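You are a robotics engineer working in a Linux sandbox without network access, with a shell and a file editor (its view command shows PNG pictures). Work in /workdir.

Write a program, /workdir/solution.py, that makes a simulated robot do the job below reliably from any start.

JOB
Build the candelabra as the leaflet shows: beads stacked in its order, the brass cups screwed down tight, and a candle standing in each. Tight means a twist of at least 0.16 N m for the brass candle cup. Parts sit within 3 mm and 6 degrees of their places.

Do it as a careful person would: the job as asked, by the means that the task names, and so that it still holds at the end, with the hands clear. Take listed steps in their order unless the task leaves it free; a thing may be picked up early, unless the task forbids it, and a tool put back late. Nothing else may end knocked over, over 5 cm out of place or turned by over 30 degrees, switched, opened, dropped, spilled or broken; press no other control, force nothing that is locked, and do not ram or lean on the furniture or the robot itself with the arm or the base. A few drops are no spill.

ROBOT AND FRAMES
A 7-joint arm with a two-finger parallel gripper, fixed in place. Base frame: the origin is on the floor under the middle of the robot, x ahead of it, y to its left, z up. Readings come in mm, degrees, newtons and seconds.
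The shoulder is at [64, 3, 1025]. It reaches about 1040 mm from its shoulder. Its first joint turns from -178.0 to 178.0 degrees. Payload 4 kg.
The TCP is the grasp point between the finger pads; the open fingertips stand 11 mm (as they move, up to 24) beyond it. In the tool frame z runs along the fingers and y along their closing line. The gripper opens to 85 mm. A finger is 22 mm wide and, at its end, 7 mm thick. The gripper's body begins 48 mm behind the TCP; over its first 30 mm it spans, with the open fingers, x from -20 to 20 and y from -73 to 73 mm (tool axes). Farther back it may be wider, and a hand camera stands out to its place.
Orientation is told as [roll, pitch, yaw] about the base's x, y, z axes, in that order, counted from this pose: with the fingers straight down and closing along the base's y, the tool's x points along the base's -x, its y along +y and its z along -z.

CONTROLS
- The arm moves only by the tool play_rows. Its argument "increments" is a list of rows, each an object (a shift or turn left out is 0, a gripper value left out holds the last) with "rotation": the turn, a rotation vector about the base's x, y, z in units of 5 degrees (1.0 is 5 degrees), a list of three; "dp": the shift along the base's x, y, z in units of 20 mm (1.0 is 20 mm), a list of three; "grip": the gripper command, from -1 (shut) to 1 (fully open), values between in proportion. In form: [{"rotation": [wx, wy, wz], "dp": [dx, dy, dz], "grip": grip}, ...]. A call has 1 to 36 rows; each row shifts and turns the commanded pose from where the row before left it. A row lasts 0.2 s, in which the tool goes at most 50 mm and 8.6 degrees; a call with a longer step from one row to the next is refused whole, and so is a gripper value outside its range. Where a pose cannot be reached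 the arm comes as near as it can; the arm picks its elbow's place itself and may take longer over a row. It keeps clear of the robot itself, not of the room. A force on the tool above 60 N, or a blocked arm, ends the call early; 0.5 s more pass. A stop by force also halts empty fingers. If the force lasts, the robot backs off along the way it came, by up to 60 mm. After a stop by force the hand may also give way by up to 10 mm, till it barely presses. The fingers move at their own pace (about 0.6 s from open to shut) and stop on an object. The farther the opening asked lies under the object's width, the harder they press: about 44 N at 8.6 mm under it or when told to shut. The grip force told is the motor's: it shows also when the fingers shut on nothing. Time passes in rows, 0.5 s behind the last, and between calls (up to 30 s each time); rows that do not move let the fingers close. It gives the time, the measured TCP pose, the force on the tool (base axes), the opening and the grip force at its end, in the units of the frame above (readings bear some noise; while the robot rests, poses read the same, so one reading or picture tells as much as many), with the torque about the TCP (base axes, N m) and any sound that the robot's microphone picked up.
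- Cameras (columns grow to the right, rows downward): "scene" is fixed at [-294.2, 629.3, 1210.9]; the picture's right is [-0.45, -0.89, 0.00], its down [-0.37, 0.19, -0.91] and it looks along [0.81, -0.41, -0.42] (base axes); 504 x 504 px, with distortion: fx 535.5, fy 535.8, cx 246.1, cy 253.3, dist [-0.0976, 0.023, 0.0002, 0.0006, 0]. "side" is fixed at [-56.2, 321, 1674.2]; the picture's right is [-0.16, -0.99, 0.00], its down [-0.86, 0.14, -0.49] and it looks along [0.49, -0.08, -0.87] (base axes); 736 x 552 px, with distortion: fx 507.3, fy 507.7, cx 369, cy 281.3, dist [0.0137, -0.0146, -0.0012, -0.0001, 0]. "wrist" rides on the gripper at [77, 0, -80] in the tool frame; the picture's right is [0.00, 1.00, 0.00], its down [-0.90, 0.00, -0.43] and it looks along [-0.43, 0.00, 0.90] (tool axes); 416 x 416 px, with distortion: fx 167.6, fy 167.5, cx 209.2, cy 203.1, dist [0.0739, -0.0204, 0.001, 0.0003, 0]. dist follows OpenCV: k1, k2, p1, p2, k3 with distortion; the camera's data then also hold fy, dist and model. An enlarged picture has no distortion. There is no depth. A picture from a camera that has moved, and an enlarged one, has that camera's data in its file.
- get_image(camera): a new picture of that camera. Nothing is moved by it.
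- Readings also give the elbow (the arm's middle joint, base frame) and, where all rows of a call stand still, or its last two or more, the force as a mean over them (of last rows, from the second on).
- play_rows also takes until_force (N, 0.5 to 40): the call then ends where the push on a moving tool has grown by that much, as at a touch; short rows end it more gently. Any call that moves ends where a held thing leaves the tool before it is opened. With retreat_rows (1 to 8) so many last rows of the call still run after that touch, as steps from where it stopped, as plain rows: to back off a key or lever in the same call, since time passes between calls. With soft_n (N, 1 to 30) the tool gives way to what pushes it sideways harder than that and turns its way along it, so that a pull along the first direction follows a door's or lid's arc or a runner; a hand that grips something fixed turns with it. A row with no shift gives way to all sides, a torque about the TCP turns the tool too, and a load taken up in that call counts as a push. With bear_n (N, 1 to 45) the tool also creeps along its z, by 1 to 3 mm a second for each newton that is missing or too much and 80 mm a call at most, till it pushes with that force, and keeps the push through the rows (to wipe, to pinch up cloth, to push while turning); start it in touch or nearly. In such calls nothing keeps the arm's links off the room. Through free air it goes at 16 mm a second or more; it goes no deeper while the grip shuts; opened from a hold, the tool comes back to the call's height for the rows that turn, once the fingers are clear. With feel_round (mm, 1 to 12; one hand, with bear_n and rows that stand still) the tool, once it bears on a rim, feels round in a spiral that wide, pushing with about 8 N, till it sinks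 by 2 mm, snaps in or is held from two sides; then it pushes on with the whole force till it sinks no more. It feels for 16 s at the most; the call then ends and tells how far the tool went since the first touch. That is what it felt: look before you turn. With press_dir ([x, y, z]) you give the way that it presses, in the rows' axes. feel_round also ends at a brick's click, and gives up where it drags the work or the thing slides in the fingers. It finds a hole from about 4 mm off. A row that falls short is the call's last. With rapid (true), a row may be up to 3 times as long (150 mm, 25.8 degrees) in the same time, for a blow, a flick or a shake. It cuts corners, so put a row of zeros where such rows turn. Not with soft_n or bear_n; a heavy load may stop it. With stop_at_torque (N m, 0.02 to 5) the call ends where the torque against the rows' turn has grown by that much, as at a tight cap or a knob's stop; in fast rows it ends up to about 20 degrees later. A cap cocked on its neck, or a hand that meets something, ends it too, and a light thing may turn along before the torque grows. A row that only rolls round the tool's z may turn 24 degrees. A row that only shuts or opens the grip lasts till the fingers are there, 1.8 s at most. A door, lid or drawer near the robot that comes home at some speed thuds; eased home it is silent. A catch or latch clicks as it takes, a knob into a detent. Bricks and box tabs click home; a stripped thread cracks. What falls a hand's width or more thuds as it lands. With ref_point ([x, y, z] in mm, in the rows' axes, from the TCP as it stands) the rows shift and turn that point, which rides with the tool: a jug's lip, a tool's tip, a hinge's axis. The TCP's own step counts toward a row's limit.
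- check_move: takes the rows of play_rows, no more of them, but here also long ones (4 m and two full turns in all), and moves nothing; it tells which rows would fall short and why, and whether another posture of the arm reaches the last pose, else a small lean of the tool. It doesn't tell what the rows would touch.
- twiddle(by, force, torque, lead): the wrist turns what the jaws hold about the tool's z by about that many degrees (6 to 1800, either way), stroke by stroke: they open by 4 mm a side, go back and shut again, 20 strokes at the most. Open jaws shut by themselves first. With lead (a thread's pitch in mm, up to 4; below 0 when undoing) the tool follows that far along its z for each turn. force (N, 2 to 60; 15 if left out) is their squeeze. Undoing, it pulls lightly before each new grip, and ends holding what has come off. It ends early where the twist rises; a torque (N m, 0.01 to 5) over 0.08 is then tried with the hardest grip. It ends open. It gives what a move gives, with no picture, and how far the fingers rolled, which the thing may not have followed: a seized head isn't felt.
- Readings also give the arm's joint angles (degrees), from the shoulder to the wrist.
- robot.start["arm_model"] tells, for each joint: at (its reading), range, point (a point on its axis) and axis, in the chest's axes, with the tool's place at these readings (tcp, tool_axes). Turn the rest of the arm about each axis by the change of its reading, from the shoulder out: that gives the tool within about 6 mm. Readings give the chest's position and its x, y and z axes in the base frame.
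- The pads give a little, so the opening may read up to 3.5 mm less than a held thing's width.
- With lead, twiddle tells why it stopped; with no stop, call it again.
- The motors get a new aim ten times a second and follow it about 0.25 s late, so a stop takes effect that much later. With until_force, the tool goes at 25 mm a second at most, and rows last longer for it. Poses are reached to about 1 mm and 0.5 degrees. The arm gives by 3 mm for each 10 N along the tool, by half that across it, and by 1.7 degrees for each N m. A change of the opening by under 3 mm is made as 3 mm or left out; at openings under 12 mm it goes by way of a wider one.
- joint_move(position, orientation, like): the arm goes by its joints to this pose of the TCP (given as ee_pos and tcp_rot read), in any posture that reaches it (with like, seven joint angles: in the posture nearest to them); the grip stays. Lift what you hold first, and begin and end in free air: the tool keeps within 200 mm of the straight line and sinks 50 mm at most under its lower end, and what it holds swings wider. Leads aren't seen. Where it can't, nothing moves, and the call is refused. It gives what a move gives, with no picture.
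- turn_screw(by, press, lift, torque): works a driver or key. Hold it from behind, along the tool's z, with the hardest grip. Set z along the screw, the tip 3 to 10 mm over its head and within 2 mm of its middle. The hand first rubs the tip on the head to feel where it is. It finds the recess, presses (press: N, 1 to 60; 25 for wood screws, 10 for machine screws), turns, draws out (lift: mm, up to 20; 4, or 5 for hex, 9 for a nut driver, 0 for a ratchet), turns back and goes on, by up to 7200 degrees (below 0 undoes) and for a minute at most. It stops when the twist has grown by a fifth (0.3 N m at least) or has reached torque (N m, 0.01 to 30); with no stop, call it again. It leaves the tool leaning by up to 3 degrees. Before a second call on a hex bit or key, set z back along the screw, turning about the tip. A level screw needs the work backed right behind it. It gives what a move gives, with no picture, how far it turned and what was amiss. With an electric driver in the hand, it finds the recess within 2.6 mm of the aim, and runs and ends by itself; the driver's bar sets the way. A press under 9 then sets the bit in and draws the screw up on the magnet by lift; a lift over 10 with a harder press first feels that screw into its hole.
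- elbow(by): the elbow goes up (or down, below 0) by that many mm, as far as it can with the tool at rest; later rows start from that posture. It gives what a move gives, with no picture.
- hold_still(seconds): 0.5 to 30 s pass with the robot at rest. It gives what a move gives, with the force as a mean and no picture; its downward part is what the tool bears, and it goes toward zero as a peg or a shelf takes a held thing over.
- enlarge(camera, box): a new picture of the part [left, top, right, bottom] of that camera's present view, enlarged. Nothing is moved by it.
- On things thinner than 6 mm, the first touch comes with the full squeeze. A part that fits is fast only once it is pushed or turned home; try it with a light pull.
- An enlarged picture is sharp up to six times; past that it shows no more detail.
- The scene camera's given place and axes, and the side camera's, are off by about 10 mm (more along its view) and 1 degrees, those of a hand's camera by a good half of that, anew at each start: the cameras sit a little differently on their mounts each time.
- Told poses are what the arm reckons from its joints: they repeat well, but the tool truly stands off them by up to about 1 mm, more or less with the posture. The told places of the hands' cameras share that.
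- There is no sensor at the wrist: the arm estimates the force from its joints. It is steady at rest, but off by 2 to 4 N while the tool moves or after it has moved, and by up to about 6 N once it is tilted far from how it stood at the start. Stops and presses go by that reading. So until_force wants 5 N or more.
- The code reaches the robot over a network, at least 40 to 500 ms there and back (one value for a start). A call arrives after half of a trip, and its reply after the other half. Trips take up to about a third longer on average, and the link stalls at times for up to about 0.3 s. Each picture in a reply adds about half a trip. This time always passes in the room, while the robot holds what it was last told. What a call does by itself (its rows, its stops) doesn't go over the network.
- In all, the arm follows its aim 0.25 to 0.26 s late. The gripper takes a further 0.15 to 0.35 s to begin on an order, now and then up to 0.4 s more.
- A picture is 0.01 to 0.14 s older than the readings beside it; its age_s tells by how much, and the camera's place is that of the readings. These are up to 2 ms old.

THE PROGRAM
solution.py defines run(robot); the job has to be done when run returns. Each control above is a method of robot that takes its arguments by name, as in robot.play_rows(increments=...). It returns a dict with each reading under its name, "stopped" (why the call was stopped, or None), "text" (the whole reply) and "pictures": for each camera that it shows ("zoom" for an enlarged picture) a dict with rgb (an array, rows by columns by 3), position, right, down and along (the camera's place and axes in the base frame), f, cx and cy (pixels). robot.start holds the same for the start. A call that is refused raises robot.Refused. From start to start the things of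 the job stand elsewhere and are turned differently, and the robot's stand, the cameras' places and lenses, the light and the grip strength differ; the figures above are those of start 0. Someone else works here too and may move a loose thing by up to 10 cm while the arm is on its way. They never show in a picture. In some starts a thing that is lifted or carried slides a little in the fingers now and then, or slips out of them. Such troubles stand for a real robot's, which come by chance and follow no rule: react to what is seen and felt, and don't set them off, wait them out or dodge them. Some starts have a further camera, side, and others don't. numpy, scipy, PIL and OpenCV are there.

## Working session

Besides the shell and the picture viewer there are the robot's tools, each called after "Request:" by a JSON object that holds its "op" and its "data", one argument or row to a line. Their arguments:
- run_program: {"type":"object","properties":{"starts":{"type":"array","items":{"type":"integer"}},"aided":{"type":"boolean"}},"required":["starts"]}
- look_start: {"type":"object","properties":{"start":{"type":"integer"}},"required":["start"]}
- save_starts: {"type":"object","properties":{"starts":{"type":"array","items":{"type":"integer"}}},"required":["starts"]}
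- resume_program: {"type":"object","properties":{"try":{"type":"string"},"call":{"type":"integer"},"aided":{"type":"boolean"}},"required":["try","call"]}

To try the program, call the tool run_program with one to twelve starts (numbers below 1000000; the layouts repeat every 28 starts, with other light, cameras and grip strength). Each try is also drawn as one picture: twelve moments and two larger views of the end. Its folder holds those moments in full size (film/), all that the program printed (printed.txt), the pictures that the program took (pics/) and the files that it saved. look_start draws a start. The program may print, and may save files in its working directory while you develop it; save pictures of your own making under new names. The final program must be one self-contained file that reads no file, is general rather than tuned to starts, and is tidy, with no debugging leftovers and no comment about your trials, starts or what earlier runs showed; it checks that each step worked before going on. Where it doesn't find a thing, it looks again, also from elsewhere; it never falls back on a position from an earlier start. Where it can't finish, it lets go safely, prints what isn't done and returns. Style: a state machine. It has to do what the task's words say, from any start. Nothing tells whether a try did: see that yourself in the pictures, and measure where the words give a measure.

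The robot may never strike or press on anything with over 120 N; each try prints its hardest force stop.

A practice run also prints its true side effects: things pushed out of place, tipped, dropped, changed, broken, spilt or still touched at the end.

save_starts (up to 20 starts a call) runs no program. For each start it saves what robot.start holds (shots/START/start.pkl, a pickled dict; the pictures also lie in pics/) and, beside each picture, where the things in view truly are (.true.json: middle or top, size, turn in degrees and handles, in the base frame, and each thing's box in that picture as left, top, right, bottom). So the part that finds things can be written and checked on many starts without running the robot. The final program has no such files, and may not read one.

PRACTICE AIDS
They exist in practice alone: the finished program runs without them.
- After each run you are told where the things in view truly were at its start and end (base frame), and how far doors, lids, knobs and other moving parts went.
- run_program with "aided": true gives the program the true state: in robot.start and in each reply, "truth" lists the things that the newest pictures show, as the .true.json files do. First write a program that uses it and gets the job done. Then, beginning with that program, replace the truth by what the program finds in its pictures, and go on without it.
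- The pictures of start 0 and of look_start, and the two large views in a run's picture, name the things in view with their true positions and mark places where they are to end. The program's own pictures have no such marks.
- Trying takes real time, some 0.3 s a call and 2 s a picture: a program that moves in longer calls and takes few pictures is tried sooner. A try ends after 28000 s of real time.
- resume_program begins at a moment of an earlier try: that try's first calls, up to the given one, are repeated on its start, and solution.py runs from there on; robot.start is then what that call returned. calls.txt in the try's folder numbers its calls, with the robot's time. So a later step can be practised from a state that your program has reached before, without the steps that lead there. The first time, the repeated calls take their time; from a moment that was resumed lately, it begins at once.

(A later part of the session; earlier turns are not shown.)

```bash
cd /workdir; cat src/f_*.py src/g_*.py src/h_*.py
```

```text
# ----------------------------------------------------------------------------- charts of the table

class Chart:
    """A square grid in the xy plane of a pose, on which pictures are laid."""

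    def __init__(self, pose, half, step):
        self.pose, self.half, self.step = pose, half, step
        ticks = np.arange(-half, half + step / 2, step)
        x, y = np.meshgrid(ticks, ticks)
        self.points = pose.apply(np.dstack([x, y, np.zeros_like(x)]))

    def point(self, cells):
        flat = np.asarray(cells, float) * self.step - self.half
        return self.pose.apply(np.concatenate([flat, np.zeros_like(flat[..., :1])], -1))

    def blend(self, views, feature):
        """The mean of feature(view) over the views that see each cell, and their number."""
        total, count = 0.0, 0.0
        for view in views:
            pixels = view.project(self.points)
            seen = view.sees(pixels)
            total, count = total + seen * sample(feature(view), pixels), count + seen
        return np.float32(total / np.maximum(count, 1)), count

    def column(self, views, colour, heights):
        """How much of this colour stands over each cell, at these heights."""
        charts = [Chart(self.pose @ Pose(UP * height), self.half, self.step) for height in heights]
        return np.mean([chart.blend(views, lambda view: view.likeness(colour))[0] for chart in charts], 0)

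    def spots(self, image, radius, allowed, least, count):
        """The points of the strongest blobs of about this radius, among the allowed cells."""
        sharp, blurred = (cv2.GaussianBlur(image, (0, 0), k * radius / self.step) for k in (0.7, 1.8))
        contrast = sharp - blurred
        peaks = contrast == cv2.dilate(contrast, np.ones([int(30 / self.step) | 1] * 2))
        rows, columns = np.nonzero(peaks & allowed & (contrast > least))
        strongest = np.argsort(-contrast[rows, columns])[:count]
        return list(self.points[rows[strongest], columns[strongest]])

    def best_match(self, image, template, reach, yaws):
        """The pose and the response of template(along, across), a kernel, where it fits the image best."""
        x, y = np.meshgrid(*[np.arange(-int(reach / self.step), int(reach / self.step) + 1) * self.step] * 2)
        best = None
        for yaw in yaws:
            kernel = np.float32(template(x * np.cos(yaw) + y * np.sin(yaw), y * np.cos(yaw) - x * np.sin(yaw)))
            _, score, _, cell = cv2.minMaxLoc(cv2.filter2D(image, -1, kernel, borderType=cv2.BORDER_CONSTANT))
            if best is None or score > best[1]:
                best = Pose(self.point(cell), self.pose.R @ turn(UP * yaw)), score
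        return best

    def best_rectangle(self, image, size, band, yaws, depth=1000.0):
        """The rectangle that, down to depth from its edge, stands out most from a band round it."""
        def template(along, across):
            beyond = np.maximum(abs(along) - size[0] / 2, abs(across) - size[1] / 2)
            core, body, whole = (ramp(beyond - edge, self.step / 2, -self.step / 2) for edge in (-depth, 0, band))
            inner, outer = body - core, whole - body
            return inner / inner.sum() - outer / outer.sum()

        return self.best_match(image, template, norm(size) / 2 + 1.5 * band, yaws)

    def best_row(self, image, pitch, radius, yaws):
        """The row of three round spots that stands out most from rings round them."""
        def template(along, across):
            apart = np.min([np.hypot(along - k * pitch, across) for k in (-1, 0, 1)], 0)
            inner, outer = (np.exp(-0.5 * (apart / (k * radius)) ** 2) for k in (0.6, 1.5))
            return inner / inner.sum() - outer / outer.sum()

        return self.best_match(image, template, pitch + 4 * radius, yaws)


def white_balance(views):
    """The gains that make the bright, plain surfaces in these pictures grey."""
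    pixels = np.concatenate([view.rgb[::4, ::4].reshape(-1, 3) for view in views]).astype(float)
    brightest = pixels.max(1)
    plain = (pixels.min(1) > 0.72 * brightest) & (brightest < 250) & (brightest > np.percentile(brightest, 65))
    white = np.median(pixels[plain], 0)
    return white.mean() / white


def shade(view):
    """Each pixel's brightness as a share of the picture's white."""
    grey = view.smooth().mean(-1)
    return grey / np.percentile(grey[::4, ::4], 93)


def speckle(view):
    """High on the base's dark terrazzo."""
    grey = shade(view)
    mean = cv2.GaussianBlur(grey, (0, 0), 2.5)
    grain = cv2.GaussianBlur(norm(view.smooth() - cv2.GaussianBlur(view.smooth(), (0, 0), 1.5)), (0, 0), 1.5)
    return np.float32(ramp(grain / (mean + 0.05), 0.02, 0.08) * ramp(mean, 0.65, 0.5) * ramp(mean, 0.1, 0.2))


def matness(view):
    """High on the blue-grey mat."""
    grey, rgb = shade(view), view.smooth() + 0.01
    blueness = rgb[..., 2] / rgb[..., 0]
    return np.float32(ramp(grey, 0.88, 0.72) * ramp(grey, 0.18, 0.3) * ramp(blueness, 0.88, 1.0))


def paleness(view):
    """High on white things, and higher still on a dark bore or crease among white."""
    rgb, grey = view.smooth(), shade(view)
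    plain = ramp(np.ptp(rgb, axis=-1) / rgb.max(), 0.14, 0.07)
    side = int(14 * view.scale_at(view.subject)) | 1
    filled = cv2.morphologyEx(grey, cv2.MORPH_CLOSE, np.ones((side, side)))
    return np.float32(plain * ramp(filled, 0.7, 0.9) * (1 + 12 * (filled - grey)))


def colourfulness(view):
    rgb = view.smooth()
    chroma = rgb.max(-1) - rgb.min(-1)
    return cv2.GaussianBlur(chroma, (0, 0), 2) - cv2.GaussianBlur(chroma, (0, 0), 6)


def clutter_height(views, centre):
    """The height at which the coloured things in different pictures fall on each other."""
    def agreement(z):
        chart = Chart(Pose([centre[0], centre[1], z]), 1000, 10)
        layers = [chart.blend([view], features.get)[0] for view in views]
        return sum(np.sum(a * b) for a, b in itertools.combinations(layers, 2))

    features = {view: colourfulness(view) for view in views}
    return max(np.arange(centre[2] - 450, centre[2] - 100, 8), key=agreement)

# ----------------------------------------------------------------------------- what stands on the table

@dataclass(eq=False)
class Part:
    name: str
    shape: Shape
    colour: str
    pose: Pose = None       # where it was last seen; None while it is held or lost
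    placed: bool = False


def slab(size, depth, step=5.0):
    """Points on the top and the sides of a block whose top is centred on the origin."""
    points = grid(spaced(-size[0] / 2, size[0] / 2, step), spaced(-size[1] / 2, size[1] / 2, step),
                  spaced(-depth, 0, step))
    return points[(points[:, 2] == 0) | (abs(points[:, :2]) == np.array(size) / 2).any(1)]


def on_base(points, margin=0.0):
    """Which of these points (in the base's own frame) lie within its rounded outline."""
    straight = (BASE_SIZE[0] - BASE_SIZE[1]) / 2
    return np.hypot(np.maximum(abs(points[..., 0]) - straight, 0), points[..., 1]) < BASE_SIZE[1] / 2 + margin


class World:
    """The poses of the things: of a part's centre, else of a top's middle. The mat's y points away from the robot."""

    def __init__(self):
        self.mat = self.base = self.rack = self.leaflet = None
        self.parts = [Part(f"{colour} {name}", BEADS[name], colour) for _, colour, name in THREADING]
        self.parts += [Part("cup", CUP, "brass") for _ in RODS] + [Part("candle", CANDLE, "wax") for _ in RODS]

    def tip(self, rod):
        return self.base @ Pose([RODS[rod][0], 0, RODS[rod][1]])

    def floor(self, points, margin=0.0):
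        """The height of the mat or the table under these points."""
        over_mat = (abs(self.mat.local(points)[..., :2]) < np.array(MAT_SIZE) / 2 + margin).all(-1)
        return self.mat.p[2] - MAT_THICKNESS * ~over_mat

    def ground(self, points):
        """The height of what a loose part would lie on at these points."""
        local = self.base.local(points)
        return np.where(on_base(local), points[..., 2] - local[..., 2] / self.base.axis[2], self.floor(points))

    def level_with(self, part):
        """Take the floor's height from a part that stands flat on it, as the arm's reckoning varies with its posture."""
        foot = part.pose.apply(part.shape.corners)[:, 2].min()
        gap = foot - self.floor(part.pose.p)
        if abs(part.pose.axis[2]) > np.cos(3 * DEG) and abs(gap) < 2.5 and part.shape is not CANDLE:
            self.mat = self.mat.shifted(UP * (part.pose.p[2] - part.shape.top - self.floor(part.pose.p)))

    def rack_places(self):
        return [self.rack @ Pose([k * RACK_PITCH, 0, -RACK_DEPTH - CANDLE.bottom]) for k in (-1, 0, 1)]

    def in_rack(self, points):
        if not self.rack:
            return np.zeros(points.shape[:-1], bool)
        local = self.rack.local(points)
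        return (abs(local[..., :2]) < np.array(RACK_SIZE) / 2).all(-1) & (local[..., 2] < 3)

    def obstacles(self, without=None):
        clouds = [part.pose.apply(part.shape.skin) for part in self.parts if part.pose and part is not without]
        if self.base:
            block = grid(spaced(-155, 155, 5), spaced(-40, 40, 5), [0, -8, -16, -24])
            block = block[on_base(block, 1.5) & ((block[:, 2] == 0) | ~on_base(block, -4))]
            clouds += [self.base.apply(block)] + [self.tip(rod).apply(ring(4, -depth, 5)) for rod in RODS
                                                  for depth in spaced(0, RODS[rod][1], 4)]
        if self.rack:
            clouds.append(self.rack.apply(slab(RACK_SIZE, RACK_HEIGHT)))
        if self.leaflet:
            clouds.append(self.leaflet.apply(slab(LEAFLET_SIZE, 0.0, 10.0)))
        return np.concatenate(clouds + [np.zeros((0, 3))])


class Room:
    """Tells how far the hand stays from everything else; load is a held part's corners in the tool frame."""

    def __init__(self, world, without=None, load=None):
        self.world, self.points, self.load = world, world.obstacles(without), load

    def clearance(self, tool, opening):
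        low, high = hand_boxes(opening)
        if self.load is not None:
            low, high = np.r_[low, [self.load.min(0)]], np.r_[high, [self.load.max(0)]]
        corners = tool.apply(box_corners(low, high))
        near = self.points[((self.points > corners.min(0) - 30) & (self.points < corners.max(0) + 30)).all(1)]
        return min(30.0, self.headroom(corners) + 4, TABLE_REACH - abs(self.world.mat.local(corners)[:, 0]).max(),
                   box_distance(tool.local(near), low, high))

    def headroom(self, points):
        """How far the points stay above the mat and the table."""
        return (points[:, 2] - self.world.floor(points, 3.0)).min()

    def gripping(self, tool, width, opening):
        """The clearance while the jaws go between these two openings; the fingertips may skim the floor."""
        if self.headroom(tool.apply(box_corners(*hand_boxes(width)))) < 1.0:
            return 0.0
        return min(self.clearance(tool, opening), self.clearance(tool, width))

    def blocking(self, eye, point):
        """How many points of other things lie about the line of sight from eye to point."""
        way = unit(eye - point)
        along = (self.points - point) @ way
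        return np.sum((along > 15) & (norm(self.points - point - along[:, None] * way) < 18))


# ----------------------------------------------------------------------------- the base and the camera's mount

ENOUGH_MATCHES = 15


def features(image, mask):
    """The places and descriptors of the SIFT features in an image that runs from 0 to 1."""
    sift = cv2.SIFT_create(contrastThreshold=0.03, enable_precise_upscale=True)
    keys, looks = sift.detectAndCompute(np.uint8(255 * np.clip(image, 0, 1)), np.uint8(mask))
    return np.array([key.pt for key in keys]).reshape(-1, 2), looks


def flat_matches(first, second, tolerance):
    """The indices of those features of two images that match and lie on one plane."""
    none = np.zeros((2, 0), int)
    if min(len(first[0]), len(second[0])) < ENOUGH_MATCHES:
        return none
    pairs = np.array([(a.queryIdx, a.trainIdx) for a, b in cv2.BFMatcher().knnMatch(first[1], second[1], k=2)
                      if a.distance < 0.75 * b.distance], int).reshape(-1, 2)
    pairs = pairs[np.unique(pairs[:, 1], return_index=True)[1]]
    if len(pairs) < ENOUGH_MATCHES:
        return none
    _, agree = cv2.findHomography(first[0][pairs[:, 0]], second[0][pairs[:, 1]], cv2.RANSAC, tolerance)
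    return pairs[agree.ravel() > 0].T if agree.sum() >= ENOUGH_MATCHES else none


def most_likely(misses, count):
    """The unknowns that keep themselves and misses(x) small, all in standard deviations; outliers count little."""
    return least_squares(lambda x: np.r_[2 * np.arcsinh(misses(x) / 2), x], np.zeros(count)).x


def laid_on(chart, view):
    """The view's brightness laid on the chart, and which cells it sees."""
    pixels = view.project(chart.points)
    grey = view.rgb.mean(-1, dtype=np.float32)
    return sample(grey / np.percentile(grey, 99), pixels), view.sees(pixels)


def flecks(view, base, margin):
    """The features on and round the base's top: their cells, descriptors and pixels in the view."""
    chart = Chart(base, BASE_SIZE[0] / 2 + margin, 0.6)
    image, seen = laid_on(chart, view)
    cells, looks = features(image, seen & on_base(base.local(chart.points), margin))
    return cells, looks, view.project(chart.point(cells))


def calibrate(views, base, ruler=None):
    """Find the camera's mount and the plane of the base's top, which make its flecks fall on each other.

    ruler holds the feet of the outer rods as the views now place them; their true distance is known.
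    Each view may stand a little off its told pose; the views are left at their best poses.
    """
    found = [flecks(view, base, 25.0) for view in views]
    anchor = max(found, key=lambda own: sum(flat_matches(own, other, 1.2).size for other in found if other is not own))
    pixels = np.full((len(views), len(anchor[0]), 2), np.nan)
    for row, own in zip(pixels, found):
        mine, theirs = flat_matches(own, anchor, 1.2)
        row[theirs] = own[2][mine]
    pixels = pixels[:, np.isfinite(pixels[..., 0]).sum(0) >= 3]
    if ruler is not None:
        pixels = np.concatenate([[view.project(ruler) for view in views], pixels], 1)
    seen = np.isfinite(pixels[..., 0])
    if (seen.sum(1) >= 25).sum() < 4:
        raise Trouble("the base's pattern isn't seen well enough")
    scale = np.r_[[8.0] * 3, [0.02] * 3, 20, 0.2, 0.2, ([0.4] * 3 + [0.06 * DEG] * 3) * len(views)]

    def arrange(x):
        x = x * scale
        mount = Pose().nudged(x[:6])
        for view, error in zip(views, x[9:].reshape(-1, 6)):
            view.pose = (view.told @ mount).nudged(error)
        return mount, base.nudged(np.r_[0, 0, x[6:9], 0])

    def misses(x):
        top = arrange(x)[1]
        points = np.nanmean([view.on_plane(own, top.p, top.axis) for view, own in zip(views, pixels)], 0)
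        stretch = 0.0 if ruler is None else norm(points[0] - points[1]) - (RODS["medium"][0] - RODS["short"][0])
        return np.r_[([view.project(points) for view in views] - pixels)[seen].ravel() / 0.25, stretch / 0.1]

    return arrange(most_likely(misses, len(scale)))


def fit_base(views, top):
    """The pose of the base in the plane of top, from its bare rods."""
    chart = Chart(top, 180, 1.0)
    rough, _ = chart.best_row(chart.column(views, "brass", (30, 45, 60, 70)), RODS["medium"][0], 4.0,
                              np.arange(-15, 15.1, 0.75) * DEG)
    guesses = [rough @ Pose(R=turn(UP * yaw)) for yaw in (0, np.pi)]
    fit = best_fit(ROD_SET, "brass", guesses, views, lambda guess: stiffness(guess, 50, 0.05, 0.02 * DEG, 1), reach=3.0)
    if fit.support < 0.4:
        raise Trouble("the rods aren't seen")
    return fit.pose


def outer_feet(views, base):
    """Where the two outer rods stand on the base, each measured by itself."""
    prior = stiffness(base, 50, 0.01, 1e-5, 1e-5)
    return np.array([refine(Solid(piece), "brass", base, views, (1.5, 1, 1, 0.8), prior).pose.apply([place, 0, 0])
                     for piece, (place, _) in zip(ROD_SET.pieces, RODS.values()) if place])


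class Pattern:
    """The flecks on the base's top, by which one picture tells where the base is."""

    def __init__(self, views, base):
        chart = Chart(base, BASE_SIZE[0] / 2, 0.6)
        layers = np.ma.array([np.ma.array(image, mask=~seen) for image, seen in (laid_on(chart, v) for v in views)])
        self.flecks = features(np.ma.median(layers, 0).filled(0), on_base(base.local(chart.points), -2))
        self.points, self.base = base.local(chart.point(self.flecks[0])), base

    def locate(self, views, base, margin, slack):
        """The base's pose, sought within margin of this one; slack is how far it may have risen, in mm."""
        sights = []
        for view in views:
            own = flecks(view, base, margin)
            mine, theirs = flat_matches(own, self.flecks, 1.5)
            if len(mine):
                sights.append((view, own[2][mine], self.points[theirs]))
        if not sights:
            return None
        scale = np.array([100, 100, slack, slack / 500, slack / 500, 1])

        def misses(x):
            pose = base.nudged(x * scale)
            return np.concatenate([(view.project(pose.apply(points)) - pixels).ravel() / 0.5
                                   for view, pixels, points in sights])

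        return base.nudged(most_likely(misses, 6) * scale)
```

```bash
cd /workdir; cat src/i_*.py src/j_*.py
```

```text
# ----------------------------------------------------------------------------- finding things

def find_mat(views, shoulder):
    """The mat's rough pose, from an overview."""
    chart = Chart(Pose([shoulder[0] + 440, shoulder[1], clutter_height(views, shoulder) - 12]), 800, 6.0)
    mat, contrast = chart.best_rectangle(chart.blend(views, matness)[0], MAT_SIZE, 25, np.arange(0, 180, 3) * DEG)
    if contrast < 0.2:
        raise Trouble("the mat isn't seen")
    return mat @ Pose(R=turn(UP * np.pi * (mat.R[:, 1] @ (mat.p - shoulder) < 0)))


def find_base(views, mat):
    """The base's rough pose, from its speckles."""
    chart = Chart(mat.shifted(UP * BASE_HEIGHT), 520, 4.0)
    base, contrast = chart.best_rectangle(chart.blend(views, speckle)[0], (290, BASE_SIZE[1]), 20,
                                          np.arange(0, 180, 4) * DEG)
    if contrast < 0.12:
        raise Trouble("the base isn't seen")
    return base


def fit_mat(views, rough):
    chart = Chart(rough, 480, 2.0)
    return chart.best_rectangle(chart.blend(views, matness)[0], MAT_SIZE, 8, np.arange(-9, 9.1, 0.3) * DEG, 8)[0]


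def find_leaflet(views, mat):
    """The pose of the leaflet, which leans back behind the mat, from its print as pairs of views see it."""
    def standing(x, y, yaw):
        return (mat @ Pose([x, y, -MAT_THICKNESS], turn(UP * yaw) @ turn(X_AXIS * LEAFLET_LEAN))
                @ Pose([0, LEAFLET_SIZE[1] / 2, 0]))

    chart = Chart(standing(0, MAT_SIZE[1] / 2 + 80, 0), 420, 1.5)
    found = [(view, features(image, seen & (chart.points[..., 2] > mat.p[2] - 20)))
             for view in views for image, seen in [laid_on(chart, view)]]
    points = [np.zeros((0, 3))]
    for (a, in_a), (b, in_b) in itertools.combinations(found, 2):
        if norm(a.pose.p - b.pose.p) > 100:
            i, j = flat_matches(in_a, in_b, 1.5)
            crossed, gap = crossing(a.pose.p, chart.point(in_a[0][i]) - a.pose.p,
                                    b.pose.p, chart.point(in_b[0][j]) - b.pose.p)
            points.append(mat.local(crossed[gap < 2]))
    x, y, z = np.concatenate(points).T
    foot = y - (z + MAT_THICKNESS) / np.tan(LEAFLET_LEAN)
    x, foot = (values[(z > 10) & (z < 300) & (foot > MAT_SIZE[1] / 2 - 30)] for values in (x, foot))
    if len(x) < 30:
        raise Trouble("the leaflet isn't seen")
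    middle = np.mean(np.percentile(x, [2, 98]))
    y, slope = least_squares(lambda line: line[0] + line[1] * (x - middle) - foot, [np.median(foot), 0],
                             loss="cauchy", f_scale=2.0).x
    return standing(middle, y, np.arctan(slope))


def rest_guesses(shape, point, world):
    """The poses in which a part may lie with its centre at about this point; it may lean on an edge."""
    spins = np.arange(3) * 2 * np.pi / 3 / shape.sides if shape.sides else [0.0]
    turns = [turn(UP * spin) for spin in spins]
    turns += [turn(25 * DEG * heading(way)) @ R for way in np.arange(4) * np.pi / 2 for R in turns]
    for tilt in shape.rests[1:]:
        ways = [0] if tilt == 180 else np.arange(0, 180 if shape.flips else 360, 15 if shape is CANDLE else 30)
        turns += [turn(UP * way * DEG) @ turn(Y_AXIS * tilt * DEG) for way in ways]
    ground = world.ground(point)
    return [Pose([*point[:2], ground - (shape.corners @ R[2]).min()], R) for R in turns]


def behind_hand(view, points):
    """Which of these points a finger hides from the camera."""
    eye, local = view.tool.local(view.pose.p), view.tool.local(points)
    low, high = hand_boxes(view.opening)[:, :8]
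    with np.errstate(divide="ignore", invalid="ignore"):
        a, b = ((side - eye) / (local - eye)[:, None] for side in (low, high))
    enter, leave = np.minimum(a, b).max(-1), np.maximum(a, b).min(-1)
    return ((enter < leave) & (enter < 1.0) & (leave > 0)).any(1)


def showing(views, point):
    """The views that show this point about as sharply as the best of them."""
    views = [view for view in views if view.sees(view.project(point)[None, None])[0, 0]]
    sharpest = max((view.scale_at(point) for view in views), default=0)
    return [view for view in views if view.scale_at(point) > 0.62 * sharpest]


def find_rack(views, world, centre, radius):
    """The candle rack's pose, if the views show the whole of it within radius of centre."""
    chart = Chart(Pose([*centre[:2], world.mat.p[2] + RACK_HEIGHT], world.mat.R), radius + 100, 2.0)
    image = chart.blend(views, lambda view: view.likeness("wood"))[0]
    rough, contrast = chart.best_rectangle(image, RACK_SIZE, 12, np.arange(0, 180, 6) * DEG)
    if contrast < 0.5:
        return None
    chart = Chart(rough, 130, 1.0)
    image = chart.blend(showing(views, rough.p), lambda view: view.likeness("wood"))[0]
    rack, contrast = chart.best_rectangle(image, RACK_SIZE, 6, np.arange(-4, 4.1, 0.5) * DEG, 6)
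    return rack if contrast > 0.55 else None


def clues(shape, colour, views, world, centre, radius):
    """For each place within radius where the part's colour shows, the poses in which it might be there."""
    chart = Chart(Pose(centre, world.mat.R), radius + 60, 3.0)
    chart.points[..., 2] = world.ground(chart.points) + (20 if colour == "white" else 13)
    beside = abs(world.mat.local(chart.points)[..., :2]) - np.array(MAT_SIZE) / 2
    in_leaflet = world.leaflet.local(chart.points)
    image, seen = chart.blend(views, paleness if colour == "white" else lambda view: view.likeness(colour))
    allowed = ((norm((chart.points - centre)[..., :2]) < radius) & (beside < 170).all(-1) & (seen > 0)
               & ((in_leaflet[..., 2] > 0) | (abs(in_leaflet[..., 0]) > LEAFLET_SIZE[0] / 2)))
    plain = allowed & ~on_base(world.base.local(chart.points), 8)
    spots = chart.spots(image, 17, plain, 0.12, 10 if shape is CUP else 5)
    spots += chart.spots(image, 17, allowed & ~plain, 0.25, 2)
    if colour == "white":
        spots += chart.spots(image, 5, plain, 0.25, 5)
    if shape is CANDLE:
        upright = chart.column(views, colour, world.mat.p[2] - centre[2] + np.array([35, 55, 75, 95]))
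        spots += chart.spots(upright, 11, plain, 0.2, 4)
    guesses = [rest_guesses(shape, spot, world) for spot in spots]
    if shape is CANDLE and world.rack:
        guesses += [[hole] for hole in world.rack_places() if norm((hole.p - centre)[:2]) < radius]
    return guesses


def fit_loose(shape, colour, guesses, views, world):
    """The best fit from these guesses, if it is good and the part rests on something."""
    def hidden(view, points):
        return behind_hand(view, points) | world.in_rack(points)

    views = showing(views, guesses[0].p)
    if not views:
        return None
    fit = best_fit(shape, colour, guesses, views, lambda guess: stiffness(guess, 100, 1.0, 1, 10), hidden)
    corners = fit.pose.apply(shape.corners)
    return fit if fit.support > 0.4 and -8 < (corners[:, 2] - world.ground(corners)).min() < 12 else None


def take_stock(views, world, centre, radius):
    """Bring the loose parts' poses up to date from these views; returns the parts that were seen."""
    loose = [part for part in world.parts if not part.placed]
    world.rack = find_rack(views, world, centre, radius) or world.rack
    found = [(shape, colour, fit_loose(shape, colour, guesses, views, world))
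             for shape, colour in dict.fromkeys((part.shape, part.colour) for part in loose)
             for guesses in clues(shape, colour, views, world, centre, radius)]
    seen = []
    for shape, colour, fit in sorted((entry for entry in found if entry[2]), key=lambda entry: -entry[2].score):
        others = seen + [part for part in world.parts if part.placed]
        kin = [part for part in loose if (part.shape, part.colour) == (shape, colour) and part not in seen]
        if kin and not any(overlap(shape, fit.pose, other) for other in others):
            part = min(kin, key=lambda part: norm(part.pose.p - fit.pose.p) if part.pose else 25.0)
            if fit.support > 0.6 or not part.pose or norm(part.pose.p - fit.pose.p) < 25:
                part.pose = fit.pose
                note('stock', part.name, fit.support, fit.score, fit.pose.p, fit.pose.axis)
                seen.append(part)
    return seen


def overlap(shape, pose, other):
    """Whether a shape at this pose would be where the other part is."""
    cores = [p.apply(spaced(0.7 * s.bottom, 0.7 * s.top, 4.0)[:, None] * UP)
             for s, p in ((shape, pose), (other.shape, other.pose))]
    return norm(cores[0][:, None] - cores[1]).min() < 18


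def fit_held(shape, colour, expected, view):
    """The part between the pads, or None if it isn't seen there.

    One picture tells little along its line of sight, so the simplest account that fits is taken:
    the part sits as expected, it has slid up or down, it has shifted any way, or it has swivelled too.
    """
    def fit(guesses, shift, rise, swivel):
        rock = swivel if shape is BALL else 0.7 * DEG
        lever = np.eye(6)
        lever[:3, 3:] = np.cross(np.eye(3), pads.p - expected.p).T
        yields = np.zeros((2, 2, 3, 3))
        yields[0, 0] = (np.outer(x, x) + np.outer(z, z)) * shift ** 2 + np.outer(y, y) * 0.3 ** 2
        yields[0, 0] += np.outer(down, down) * rise ** 2
        yields[1, 1] = np.eye(3) * rock ** 2 + np.outer(y, y) * swivel ** 2
        matrix = lever.T @ np.linalg.inv(yields.swapaxes(1, 2).reshape(6, 6)) @ lever
        matrix[3:, 3:] += 1e6 * np.outer(expected.axis, expected.axis) * (not shape.sides)
        return best_fit(shape, colour, guesses, [view], lambda guess: (guess, matrix), behind_hand,
                        4.0 if rise > 1 else 2.0)

    x, y, z = view.tool.R.T
    down = unit(y * y[2] - UP)
    pads = Pose(expected.apply(UP * np.mean(shape.grip_band)))
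    shifts = [down * slide for slide in (0, 4, 8, 12, -4, -8)] + [z * 6, z * 12, x * 5, -x * 5]
    swivelled = [pads @ Pose(R=turn(y * swivel * DEG)) @ pads.inverse() @ expected for swivel in (0, -15, 15)]
    accounts = [(1.0, fit([expected], 0.5, 0.0, 1.5 * DEG)),
                (0.85, fit([expected.shifted(shift) for shift in shifts[:6]], 0.4, 8.0, 1.5 * DEG)),
                (0.72, fit([expected.shifted(shift) for shift in shifts], 3.0, 8.0, 1.5 * DEG)),
                (0.55, fit([pose.shifted(shift) for pose in swivelled for shift in shifts], 8.0, 8.0, 20 * DEG))]
    note('held', *[x for _, f in accounts for x in (round(f.score), f.support, np.r_[view.tool.R.T @ (f.pose.p - expected.p), y @ f.pose.offset_from(expected)[3:] / DEG].round(1))])
    best = max(accounts, key=lambda account: account[0] * account[1].score)[1]
    return best if best.support > 0.3 else None


def fit_seated(shape, colour, seat, views, heights=(0,)):
    """The part's pose if the views show it on the seat's axis at about one of these heights, else None."""
    def hidden(view, points):
        in_cup = (shape is CANDLE) & (seat.local(points)[:, 2] < shape.bottom + CUP_DEPTH + 6)
        return behind_hand(view, points) | in_cup

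    spins = np.array([0, 1, -1]) * 2 * np.pi / 3 / shape.sides if shape.sides else [0.0]
    guesses = [seat @ Pose(UP * height, turn(UP * spin)) for height in heights for spin in spins]
    fit = best_fit(shape, colour, guesses, views,
                   lambda guess: stiffness(guess, 0.3, 3.0, 1 * DEG, 20 * DEG if shape.sides else 1e-3), hidden, 4.0)
    note('seated', fit.support, fit.pose.offset_from(seat) / [1, 1, 1, DEG, DEG, DEG])
    return fit.pose if fit.support > 0.35 else None


def in_place(shape, pose, seat):
    """Whether a part at this pose is within the job's tolerances of its seat."""
    local = seat.inverse() @ pose
    spin = wrap(azimuth(local.R[:, 0]), 2 * np.pi / shape.sides) if shape.sides else 0.0
    return norm(local.p) < 3 and max(angle_between(local.axis, UP), abs(spin)) < 5.5 * DEG


# ----------------------------------------------------------------------------- planning views, grasps and placings

HOVER = 20.0          # how far over its way in a part is measured and lined up
RELEASE = 11.0        # how much wider than the part the jaws open to let it go
LEAST_GAP = 2.0


def viewpoints(arm, room, point, distances):
    """The reachable and free tool poses that look down at point, each from the nearest of these distances."""
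    outward, poses = azimuth(point - arm.shoulder), []
    tilts = [np.zeros(3)] + [tilt * DEG * heading(outward + way * DEG)
                             for tilt in (20, 38, 55) for way in range(0, 360, 45)]
    for spin, tilt in itertools.product(range(-135, 136, 45), tilts):
        for distance in distances:
            pose = aimed(turn(tilt) @ tool_rotation(outward + spin * DEG), point, distance)
            if slant(pose, point) < 50 * DEG and arm.reaches(pose) and room.clearance(pose, FULL_OPENING) > 26:
                poses.append(pose)
                break
    if not poses:
        raise Trouble("no place to look from")
    return poses


def slant(tool, point):
    """How far from straight down the camera sees point."""
    return angle_between((tool @ CAMERA).p - point, UP)


def varied(poses, point, count):
    """So many of these poses, turned as differently as they come; the first looks straight down at point."""
    def spread(chosen):
        rotations = np.array([pose.R for pose in chosen])
        rotations -= rotations.mean(0)
        return np.linalg.det(np.einsum("nij,nik->jk", rotations, rotations) + 0.02 * np.eye(3))

    chosen = [min(poses, key=lambda pose: slant(pose, point))]
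    while len(chosen) < min(count, len(poses)):
        chosen.append(max((pose for pose in poses if pose not in chosen), key=lambda pose: spread(chosen + [pose])))
    return chosen


def next_viewpoint(arm, room, point, distance, earlier, surroundings):
    """A handy pose that sees point past its surroundings, from another side than the earlier views."""
    here = arm.coordinates(arm.aim, arm.joints[6])

    def cost(pose):
        eye, change = (pose @ CAMERA).p, arm.coordinates(pose) - here
        apart = min((angle_between(eye - point, view.pose.p - point) for view in earlier), default=np.pi)
        return (abs(change[5]) / 2 + norm(change[3:5]) / 2 + abs(slant(pose, point) - 22 * DEG) * 2
                + norm(eye - point) / 150 + min(surroundings.blocking(eye, point) / 20, 4)
                + max(0, 36 * DEG - apart) * 8)

    return min(viewpoints(arm, room, point, distance * np.array([1, 1.3, 1.7])), key=cost)


@dataclass
class Site:
    """Where a part is to go: any of these poses, reached along -up; the last stretch, entry, is guided."""

    poses: list
    up: np.ndarray
    entry: float = 0.0


@dataclass
class Placing:
    cost: float
    seat: Pose        # the part at its place
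    drop: float       # how far over its place it is let go, since the hand goes no deeper
    stroke: float     # how far the hand can turn clockwise from there


@dataclass
class Grasp:
    cost: float
    part: Pose        # the part where it lies
    skew: Pose        # how the closing pads will turn it
    hold: Pose        # the tool in the part's frame
    opening: float


def variants(shape, pose, flips=False):
    """The poses that look the same as this one; the first of a round part's has its x axis level."""
    count = shape.sides or 24
    if not shape.sides and abs(pose.axis[2]) < np.cos(5 * DEG):
        pose = pose @ Pose(R=turn(UP * (azimuth(pose.R[2]) - np.pi / 2)))
    ends = [np.eye(3)] + [turn(X_AXIS * np.pi)] * (flips and shape.flips)
    return [pose @ Pose(R=end @ turn(UP * 2 * np.pi * k / count)) for end in ends for k in range(count)]


def firmness(shape, hold):
    """How well the pads cover the part's grip band, from 0 to 1."""
    low, high = shape.grip_band
    x, _, z = hold.local(spaced(low, high, 0.5)[:, None] * UP).T
    tip = fingertip(shape.width)
    margin = np.min([11 - abs(x), tip - z, z - tip + 38], 0)
    return min(1.0, ramp(margin, 0.5, 4).mean() * max(1.0, (high - low) / 24))


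@functools.lru_cache
def holds(shape):
    """The ways to hold a part across its bore, as (cost, tool in the part's frame), the best first.

    At each lean, a poorer hold is kept only if its fingertips stay higher, with the part standing or lying.
    """
    tip, found = fingertip(shape.width), []
    body = hand_boxes(shape.width)[:, 8:]
    for lean in range(-70, 71, 10) if shape.flips else range(-170, 181, 10):
        R, options, kept = tool_rotation(np.pi / 2, lean * DEG), [], []
        for depth, aside in itertools.product((1.5, 2.2, 3, 4.5, 6.3, 8.3, 11, 13, 18), (0, -4, 4, -7, 7, -9, 9)):
            hold = Pose(UP * np.mean(shape.grip_band) - R @ [aside, 0, tip - depth], R)
            firm = firmness(shape, hold)
            if firm > 0.3 and box_distance(hold.local(shape.skin), *body) > 3:
                options.append((4 * (1 - firm) + abs(aside) / 8 + depth / 40, hold))
        for cost, hold in sorted(options, key=lambda pair: pair[0]):
            sunk = (hold.apply([[-11, 0, tip], [11, 0, tip]])[:, 1:] * np.sign(hold.axis[1:].round(3))).max(0)
            if not any((other < sunk + 0.6).all() for other in kept):
                kept.append(sunk)
                found.append((cost + min(abs(lean), 70) / (20 if lean > 0 else 16), hold))
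    return sorted(found, key=lambda pair: pair[0])


def standoff(shape):
    """How far the open hand backs away from a part to be clear of it."""
    return 22 + 1.2 * shape.size


def awkwardness(arm, tool, gap):
    """The cost of a small gap, a stretched arm and a rolled wrist."""
    joints = arm.posture(tool)
    return 3 * ramp(gap, 12, 0) ** 2 + 2 * ramp(joints[3], 45 * DEG, 15 * DEG) ** 2 + 0.1 * joints[6] ** 2


def best_placing(arm, room, shape, hold, site):
    """The best way to bring a part that is held like this to the site, or None."""
    top = max(site.entry + HOVER, standoff(shape))
    most_drop = max(site.entry - 16, 0) if shape in BEADS.values() else 0
    best = None
    for seat in site.poses:
        tool = seat @ hold
        if not (arm.reaches(tool) and arm.reaches(tool.shifted(site.up * top))
                and room.clearance(tool.shifted(site.up * most_drop), shape.width + RELEASE) >= 1.0):
            continue
        drop, gaps = np.inf, []
        for height in np.r_[spaced(top, 6, 8), 3, 1, 0]:
            gap = room.gripping(tool.shifted(site.up * height), shape.width, shape.width + RELEASE)
            if gap < 1.0 or gap < LEAST_GAP and height > 3:
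                break
            drop, gaps = height, gaps + [gap]
        if drop > most_drop:
            continue
        cost, stroke = drop / 70 + awkwardness(arm, tool, min(gaps[:max(1, len(gaps) // 2)])), 0.0
        if shape is CUP and site.entry:
            stroke = free_stroke(arm, room, tool, seat)
            if stroke < 60 * DEG:
                continue
            cost += 5 / stroke
        if best is None or cost < best.cost:
            best = Placing(cost, seat, drop, stroke)
    return best


def free_stroke(arm, room, tool, seat):
    """How far the hand can turn clockwise round a cup from this pose."""
    stroke = 0.0
    while stroke < 225 * DEG:
        turned = tool.spun(seat, -stroke - 15 * DEG)
        if (not (arm.reaches(turned) and arm.reaches(turned.shifted(seat.axis * 30)))
                or room.clearance(turned, CUP.width + RELEASE + 2) < 5):
            break
        stroke += 15 * DEG
    return stroke


def best_pick(arm, room, shape, pose, hold):
    """The best way to take hold like this of a part that lies at pose, or None."""
    best = None
    for variant, degrees in itertools.product(variants(shape, pose, True), (0, -4, 4, -8, 8) if shape.sides else [0]):
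        skew = Pose(R=turn(Y_AXIS * degrees * DEG))
        tool = variant @ skew @ hold
        way_in = [tool.shifted(-tool.axis * share * standoff(shape)) for share in (0, 0.4, 1)]
        if tool.axis[2] > -0.3 or not all(map(arm.reaches, (tool, way_in[-1], tool.shifted(UP * 40)))):
            continue
        for spare, cost in ((16, 0.0), (8, 1.5)):
            gap = room.gripping(tool, shape.width, shape.width + spare)
            if gap >= LEAST_GAP:
                gap = min([gap] + [room.clearance(place, shape.width + spare)
                                   for place in way_in[1:] + [tool.shifted(UP * 25)]])
            if gap >= LEAST_GAP:
                cost += awkwardness(arm, tool, gap) + 1 + tool.axis[2] + abs(degrees) / 2
                if best is None or cost < best.cost:
                    best = Grasp(cost, variant, skew, hold, shape.width + spare)
                break
    return best


def plan_grasp(arm, room, shape, pose, site):
    """The best of the first few grasps of a part from which it can be brought to the site, or None."""
    options = []
    for cost, hold in holds(shape):
        to_beat = min((option.cost for option in options), default=np.inf)
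        if cost + 1.0 >= to_beat or len(options) >= 6:
            break
        if site.entry and hold.axis[2] > -0.3:
            continue
        grasp = best_pick(arm, room, shape, pose, hold)
        placing = grasp and cost + grasp.cost < to_beat and best_placing(arm, room, shape, hold, site)
        if placing:
            grasp.cost += cost + placing.cost
            options.append(grasp)
    return min(options, key=lambda option: option.cost, default=None)


def spare_sites(arm, room, shape):
    """Sites on two free and handy bits of the mat: standing first, then lying so that it can be stood up."""
    spots = room.world.mat.apply(grid(spaced(-320, 320, 20), spaced(-120, 120, 20), [0]))
    free = np.array([norm(room.points[::3, :2] - spot[:2]).min() for spot in spots])
    merit = np.minimum(free, 60 + free / 2) - 0.25 * abs(norm((spots - arm.shoulder)[:, :2]) - 560)
    first = spots[np.argmax(merit)]
    spots = first, spots[np.argmax(merit - 1000 * (norm(spots - first) < 200))]
    for spot in spots:
        yield Site(variants(shape, Pose(spot - UP * shape.bottom)), UP)
    halfway = [hold for _, hold in holds(shape) if 35 * DEG < angle_between(hold.axis, -UP) < 55 * DEG][:12]
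    for spot in spots:
        lying = [Pose(spot + UP * shape.width / 2, turn(UP * way * DEG) @ turn(Y_AXIS * np.pi / 2))
                 for way in range(0, 360, 30)]
        lying = [pose for pose in lying if any(best_pick(arm, room, shape, pose, hold) for hold in halfway)]
        yield Site([pose @ Pose(R=turn(UP * spin)) for pose in lying for spin in (np.pi / 2, -np.pi / 2)], UP)
```

```bash
cd /workdir; sed -n 1,290p src/k_*.py
```

```text
# ----------------------------------------------------------------------------- the job

TRIES_PER_STEP = 12
TIGHT = 0.20          # N m, as measured; the job asks for 0.16
STIFF = 0.30          # N m; a stroke ends where the twist has grown by this much
TRIAL = 15 * DEG      # the turn over which the twist is measured
LEAD = THREAD_PITCH / (2 * np.pi)
FIRST_THREAD = 2.2    # how far a cup slips over its rod before the threads meet


@dataclass
class Step:
    """One part's place: its rod, and the height of its centre over the base."""

    rod: str
    name: str
    shape: Shape
    height: float
    part: Part = None

    def __str__(self):
        return f"{self.name} on the {self.rod} rod"

    @property
    def done(self):
        return self.part is not None and self.part.placed

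    def seat(self, base):
        return base @ Pose([RODS[self.rod][0], 0, self.height])

    def site(self, base):
        entry = CUP_DEPTH if self.shape is CANDLE else RODS[self.rod][1] - self.height - self.shape.bottom
        return Site(variants(self.shape, self.seat(base)), base.axis, entry)


def leaflet_steps():
    kinds = [(rod, f"{colour} {name}", BEADS[name]) for rod, colour, name in THREADING]
    kinds += [(rod, name, shape) for name, shape in (("cup", CUP), ("candle", CANDLE)) for rod in RODS]
    level, steps = dict.fromkeys(RODS, 0.0), []
    for rod, name, shape in kinds:
        steps.append(Step(rod, name, shape, level[rod] - CUP_DEPTH * (shape is CANDLE) - shape.bottom))
        level[rod] = steps[-1].height + shape.top
    return steps


class Job:
    """The state machine: each state does one thing, checks it, and returns the next state."""

    def __init__(self, robot):
        self.arm, self.world, self.steps = Arm(robot), World(), leaflet_steps()
        self.pattern = None
        self.step = self.part = None      # what is being worked on
        self.views = []                   # the latest pictures of it
        self.holding = False
        self.hold = None                  # the tool in the part's frame
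        self.site = self.placing = None   # where the part is going, and how
        self.turned = None                # how far a cup has been turned since it was set on its rod
        self.rolled = 0.0                 # how far the hand has turned in the present stroke
        self.last_place = None            # where to begin a search
        self.way_out = None               # the pose to back off to from close quarters
        self.tries = self.misses = self.inspections = 0

    def run(self):
        state = self.survey
        while state:
            try:
                state = state()
            except (Trouble, self.arm.robot.Refused) as trouble:
                print(f"{state.__name__}, {self.step or 'at the start'}: {trouble}")
                self.tries += 1
                state = None if state == self.leave else self.recover
        left = [str(step) for step in self.steps if not step.done]
        print("Not done: " + ", ".join(left) if left else "The candelabra is built.")

    # ---- moving and looking

    def room(self, without=None):
        return Room(self.world, without, self.hold.local(self.part.shape.corners) if self.holding else None)

    def travel(self, goal, opening=None):
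        room, openings = self.room(), {self.arm.opening, opening or self.arm.opening}
        self.arm.travel(goal, lambda tool: min(room.clearance(tool, width) for width in openings), opening)

    def back_off(self):
        self.turn_back()
        if self.way_out:
            goal, self.way_out = self.way_out, None
            self.arm.move(goal)

    def look_at(self, point, distance, radius, subject=None):
        """Add a picture of point from a side that it wasn't seen from yet."""
        self.travel(next_viewpoint(self.arm, self.room(), point, distance, self.views, Room(self.world, subject)),
                    None if self.holding else FULL_OPENING)
        self.views.append(self.arm.picture(point, radius))

    def scan(self, sway):
        """Picture the whole mat from a row of stations that sway to and fro across it."""
        mat, views = self.world.mat, []
        downward = tool_rotation(azimuth(mat.R[:, 1]), 22 * DEG)
        stations = [mat.apply([x, sway * (-1) ** k, 0]) for k, x in enumerate(np.linspace(390, -390, 7))]
        for point in stations[::1 if mat.local(self.arm.tool.p)[0] > 0 else -1]:
            pose = self.arm.within_reach(aimed(downward, point, 400))
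            if pose and self.room().clearance(pose, FULL_OPENING) > 20:
                self.travel(pose, FULL_OPENING)
                views += [self.arm.picture(point, 255), self.arm.picture(point)]
        return views

    # ---- states: getting to know the table

    def survey(self):
        """Find the mat from high up, and the base from a scan of the mat."""
        arm, world = self.arm, self.world
        world.mat = world.base = world.leaflet = None
        arm.move(Pose([*arm.tool.p[:2], max(arm.tool.p[2], arm.shoulder[2] + 65)], arm.tool.R), FULL_OPENING)
        overview = []
        for way in (np.array([50, 5, -40]) + 4 * self.tries * (-1) ** self.tries) * DEG:
            if not arm.jump(Pose(arm.shoulder + 500 * heading(way) + 190 * UP, tool_rotation(way, 25 * DEG))):
                raise Trouble("can't get an overview")
            overview.append(arm.picture(arm.tool.p - 400 * UP))
        arm.balance = white_balance(overview)
        for view in overview:
            view.balance = np.float32(arm.balance)
        world.mat = find_mat(overview, arm.shoulder)
        self.views = overview + self.scan(35.0)
        world.base = find_base([view for view in self.views if view.enlarged], world.mat)
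        world.leaflet = find_leaflet(self.views, world.mat)
        return self.calibrate

    def calibrate(self):
        """Calibrate the camera on the base, then measure the base, the mat and the leaflet and find the parts."""
        arm, world, scanned = self.arm, self.world, self.views[3:]
        poses = viewpoints(arm, self.room(), world.base.p, (250, 290, 330))
        poses = [pose for pose in poses if pose.p[2] > world.base.p[2] + 150 and slant(pose, world.base.p) < 42 * DEG]
        close = []
        for pose in sorted(varied(poses, world.base.p, 6), key=lambda pose: arm.coordinates(pose)[5]):
            self.travel(pose)
            close.append(arm.picture(world.base.p + 15 * UP, 175))
        views = close + [view for view in scanned if view.enlarged]
        base = fit_base(close, calibrate(views, world.base)[1])
        arm.mount, top = calibrate(views, base, outer_feet(close, base))
        world.base = fit_base(close, top)
        for view in self.views:
            view.pose = view.told @ arm.mount
        world.mat = fit_mat(scanned, Pose([*world.mat.p[:2], world.base.p[2] - BASE_HEIGHT], world.mat.R))
        world.leaflet = find_leaflet(self.views + close, world.mat)
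        take_stock(scanned, world, world.mat.p, TABLE_REACH)
        self.pattern = Pattern(close, world.base)
        note('base', world.base.p, world.base.axis, azimuth(world.base.R[:, 0]) / DEG, 'mount', arm.mount.offset_from(Pose()) / [1, 1, 1, DEG, DEG, DEG])
        return self.choose

    # ---- states: getting hold of a part

    def choose(self):
        """Take up the next step of the leaflet."""
        self.tries = self.misses = 0
        self.last_place = self.turned = None
        self.step = next((step for step in self.steps if not step.done), None)
        if self.step is None:
            return self.inspect
        loose = [part for part in self.world.parts if part.name == self.step.name and not part.placed]
        self.part = self.step.part = min(loose, key=lambda part: norm(part.pose.p - self.world.base.p)
                                         if part.pose else np.inf)
        return self.look

    def look(self):
        """Measure the part, and whatever lies round it, from two sides."""
        part = self.part
        if not part.pose:
            return self.search
        self.last_place, self.views = part.pose.p, []
        for _ in range(2):
            self.look_at(self.last_place, 170 + 2 * part.shape.size, 125, part)
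        if part not in take_stock(self.views, self.world, self.last_place, 115):
            part.pose = None
            raise Trouble("it isn't where it was")
        self.world.level_with(part)
        if norm(part.pose.p - self.last_place) > 50:
            raise Trouble("it has been moved")
        return self.pick

    def search(self):
        """Look for a missing part round its last place, and then over the whole table."""
        if self.last_place is not None:
            centre, self.last_place, self.views = self.last_place, None, []
            for _ in range(2):
                self.look_at(centre, 340, 230)
            take_stock(self.views, self.world, centre, 220)
        if not self.part.pose:
            take_stock(self.scan((40.0 + 10 * self.tries) * (-1) ** self.tries), self.world,
                       self.world.mat.p, TABLE_REACH)
        if not self.part.pose:
            raise Trouble("it isn't found")
        return self.look

    def pick(self):
        """Take the part so that it can go to its place, or else so that it can be set down better."""
        arm, part, shape = self.arm, self.part, self.part.shape
        room, place = self.room(part), self.step.site(self.world.base)
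        direct = [] if shape is CUP and part.pose.axis[2] < 0.7 else [place]
        for self.site in itertools.chain(direct, spare_sites(arm, room, shape)):
            grasp = plan_grasp(arm, room, shape, part.pose, self.site)
            if grasp:
                break
        else:
            raise Trouble("the hand can't get at it")
        note('grasp', grasp.cost, np.degrees(np.arctan2(grasp.hold.axis[1], -grasp.hold.axis[2])), grasp.hold.p, self.site.entry)
        tool = grasp.part @ grasp.skew @ grasp.hold
        self.travel(tool.shifted(-tool.axis * standoff(shape)), grasp.opening)
        lying = self.confirm(grasp.part) @ grasp.skew
        tool = lying @ grasp.hold
        tool = tool.shifted(UP * max(0, 1 - room.headroom(tool.apply(box_corners(*hand_boxes(shape.width))))))
        self.way_out = tool.shifted(-tool.axis * standoff(shape))
        arm.move(self.way_out)
        arm.touch(tool, 9.0)
        if norm(arm.tool.p - tool.p) > 2.5:
            raise Trouble("the hand met something on the way in")
        arm.jaws(0.0)
        if not self.gripped():
            raise Trouble(f"the jaws closed to {arm.opening:.1f} mm")
        self.holding, self.hold = True, Pose((lying.inverse() @ arm.tool).p * [0, 1, 1], grasp.hold.R)
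        on_rod = norm(place.poses[0].local(lying.p)[:2]) < 5
        part.pose, self.way_out = None, None
        arm.move(arm.aim.shifted(place.up * (place.entry + 10) if on_rod else UP * 35), step=12.0)
        return self.carry

    def confirm(self, pose):
        """The part's pose with one more picture, from just over it; it must not have moved meanwhile."""
        def hidden(view, points):
            return behind_hand(view, points) | self.world.in_rack(points)

        shape, colour = self.part.shape, self.part.colour
        view = self.arm.picture(pose.p, 1.6 * shape.size)
        prior = stiffness(pose, 2.0, 1.0, 3 * DEG, 3 * DEG if shape.sides else 1e-3)
        fit = refine(shape, colour, pose, self.views + [view], (2, 1.5, 1, 1, 0.8), prior, hidden)
        support = refine(shape, colour, fit.pose, [view], (1.5,), prior, hidden).support
        note('confirm', support, fit.pose.p, fit.pose.offset_from(pose) / [1, 1, 1, DEG, DEG, DEG])
        if support < 0.3:
            raise Trouble("it has been moved")
        return fit.pose

    def gripped(self):
        return self.arm.squeeze > 5 and -3.8 < self.arm.opening - self.part.shape.width < 2

    # ---- states: bringing it to its place

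    def carry(self):
        """Bring the part over its site, and line it up with it."""
        arm, shape, aside = self.arm, self.part.shape, not self.site.entry
        for _ in range(5):
            if not aside:
                self.site = self.step.site(self.world.base)
            self.placing = best_placing(arm, Room(self.world), shape, self.hold, self.site)
            if not self.placing:
                return self.set_aside
            self.travel(self.over_seat(self.site.entry + HOVER))
            planned = self.over_seat(0.0)
            self.measure_hold()
            if not aside:
                self.placing.seat = self.find_base_again() @ self.placing.seat
            change = self.over_seat(0.0).offset_from(planned)
            if norm(change[:3]) < 4 and norm(change[3:]) < 5 * DEG:
                self.way_out = self.over_seat(max(self.site.entry + HOVER, standoff(shape)))
                return self.set_down if aside else {CUP: self.mount, CANDLE: self.stand}.get(shape, self.thread)
        raise Trouble("it doesn't stay put in the fingers")

    def set_aside(self):
        """Find a spare site for a part that can't go to its place as it is held."""
        room = Room(self.world)
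        for self.site in spare_sites(self.arm, room, self.part.shape):
            if best_placing(self.arm, room, self.part.shape, self.hold, self.site):
                return self.carry
        return self.put_down

    def over_seat(self, height):
        """The tool pose that holds the part so far over its seat."""
        return (self.placing.seat @ self.hold).shifted(self.site.up * height)

    def height(self):
        """How far over its seat the held part is."""
        return (self.arm.tool.p - self.over_seat(0.0).p) @ self.site.up

    def measure_hold(self):
        """See how the part sits in the fingers."""
        shape = self.part.shape
        expected = self.arm.tool @ self.hold.inverse()
        view = self.arm.picture(expected.p, 1.5 * shape.size)
        fit = fit_held(shape, self.part.colour, expected, view) if self.gripped() else None
        if not fit:
```

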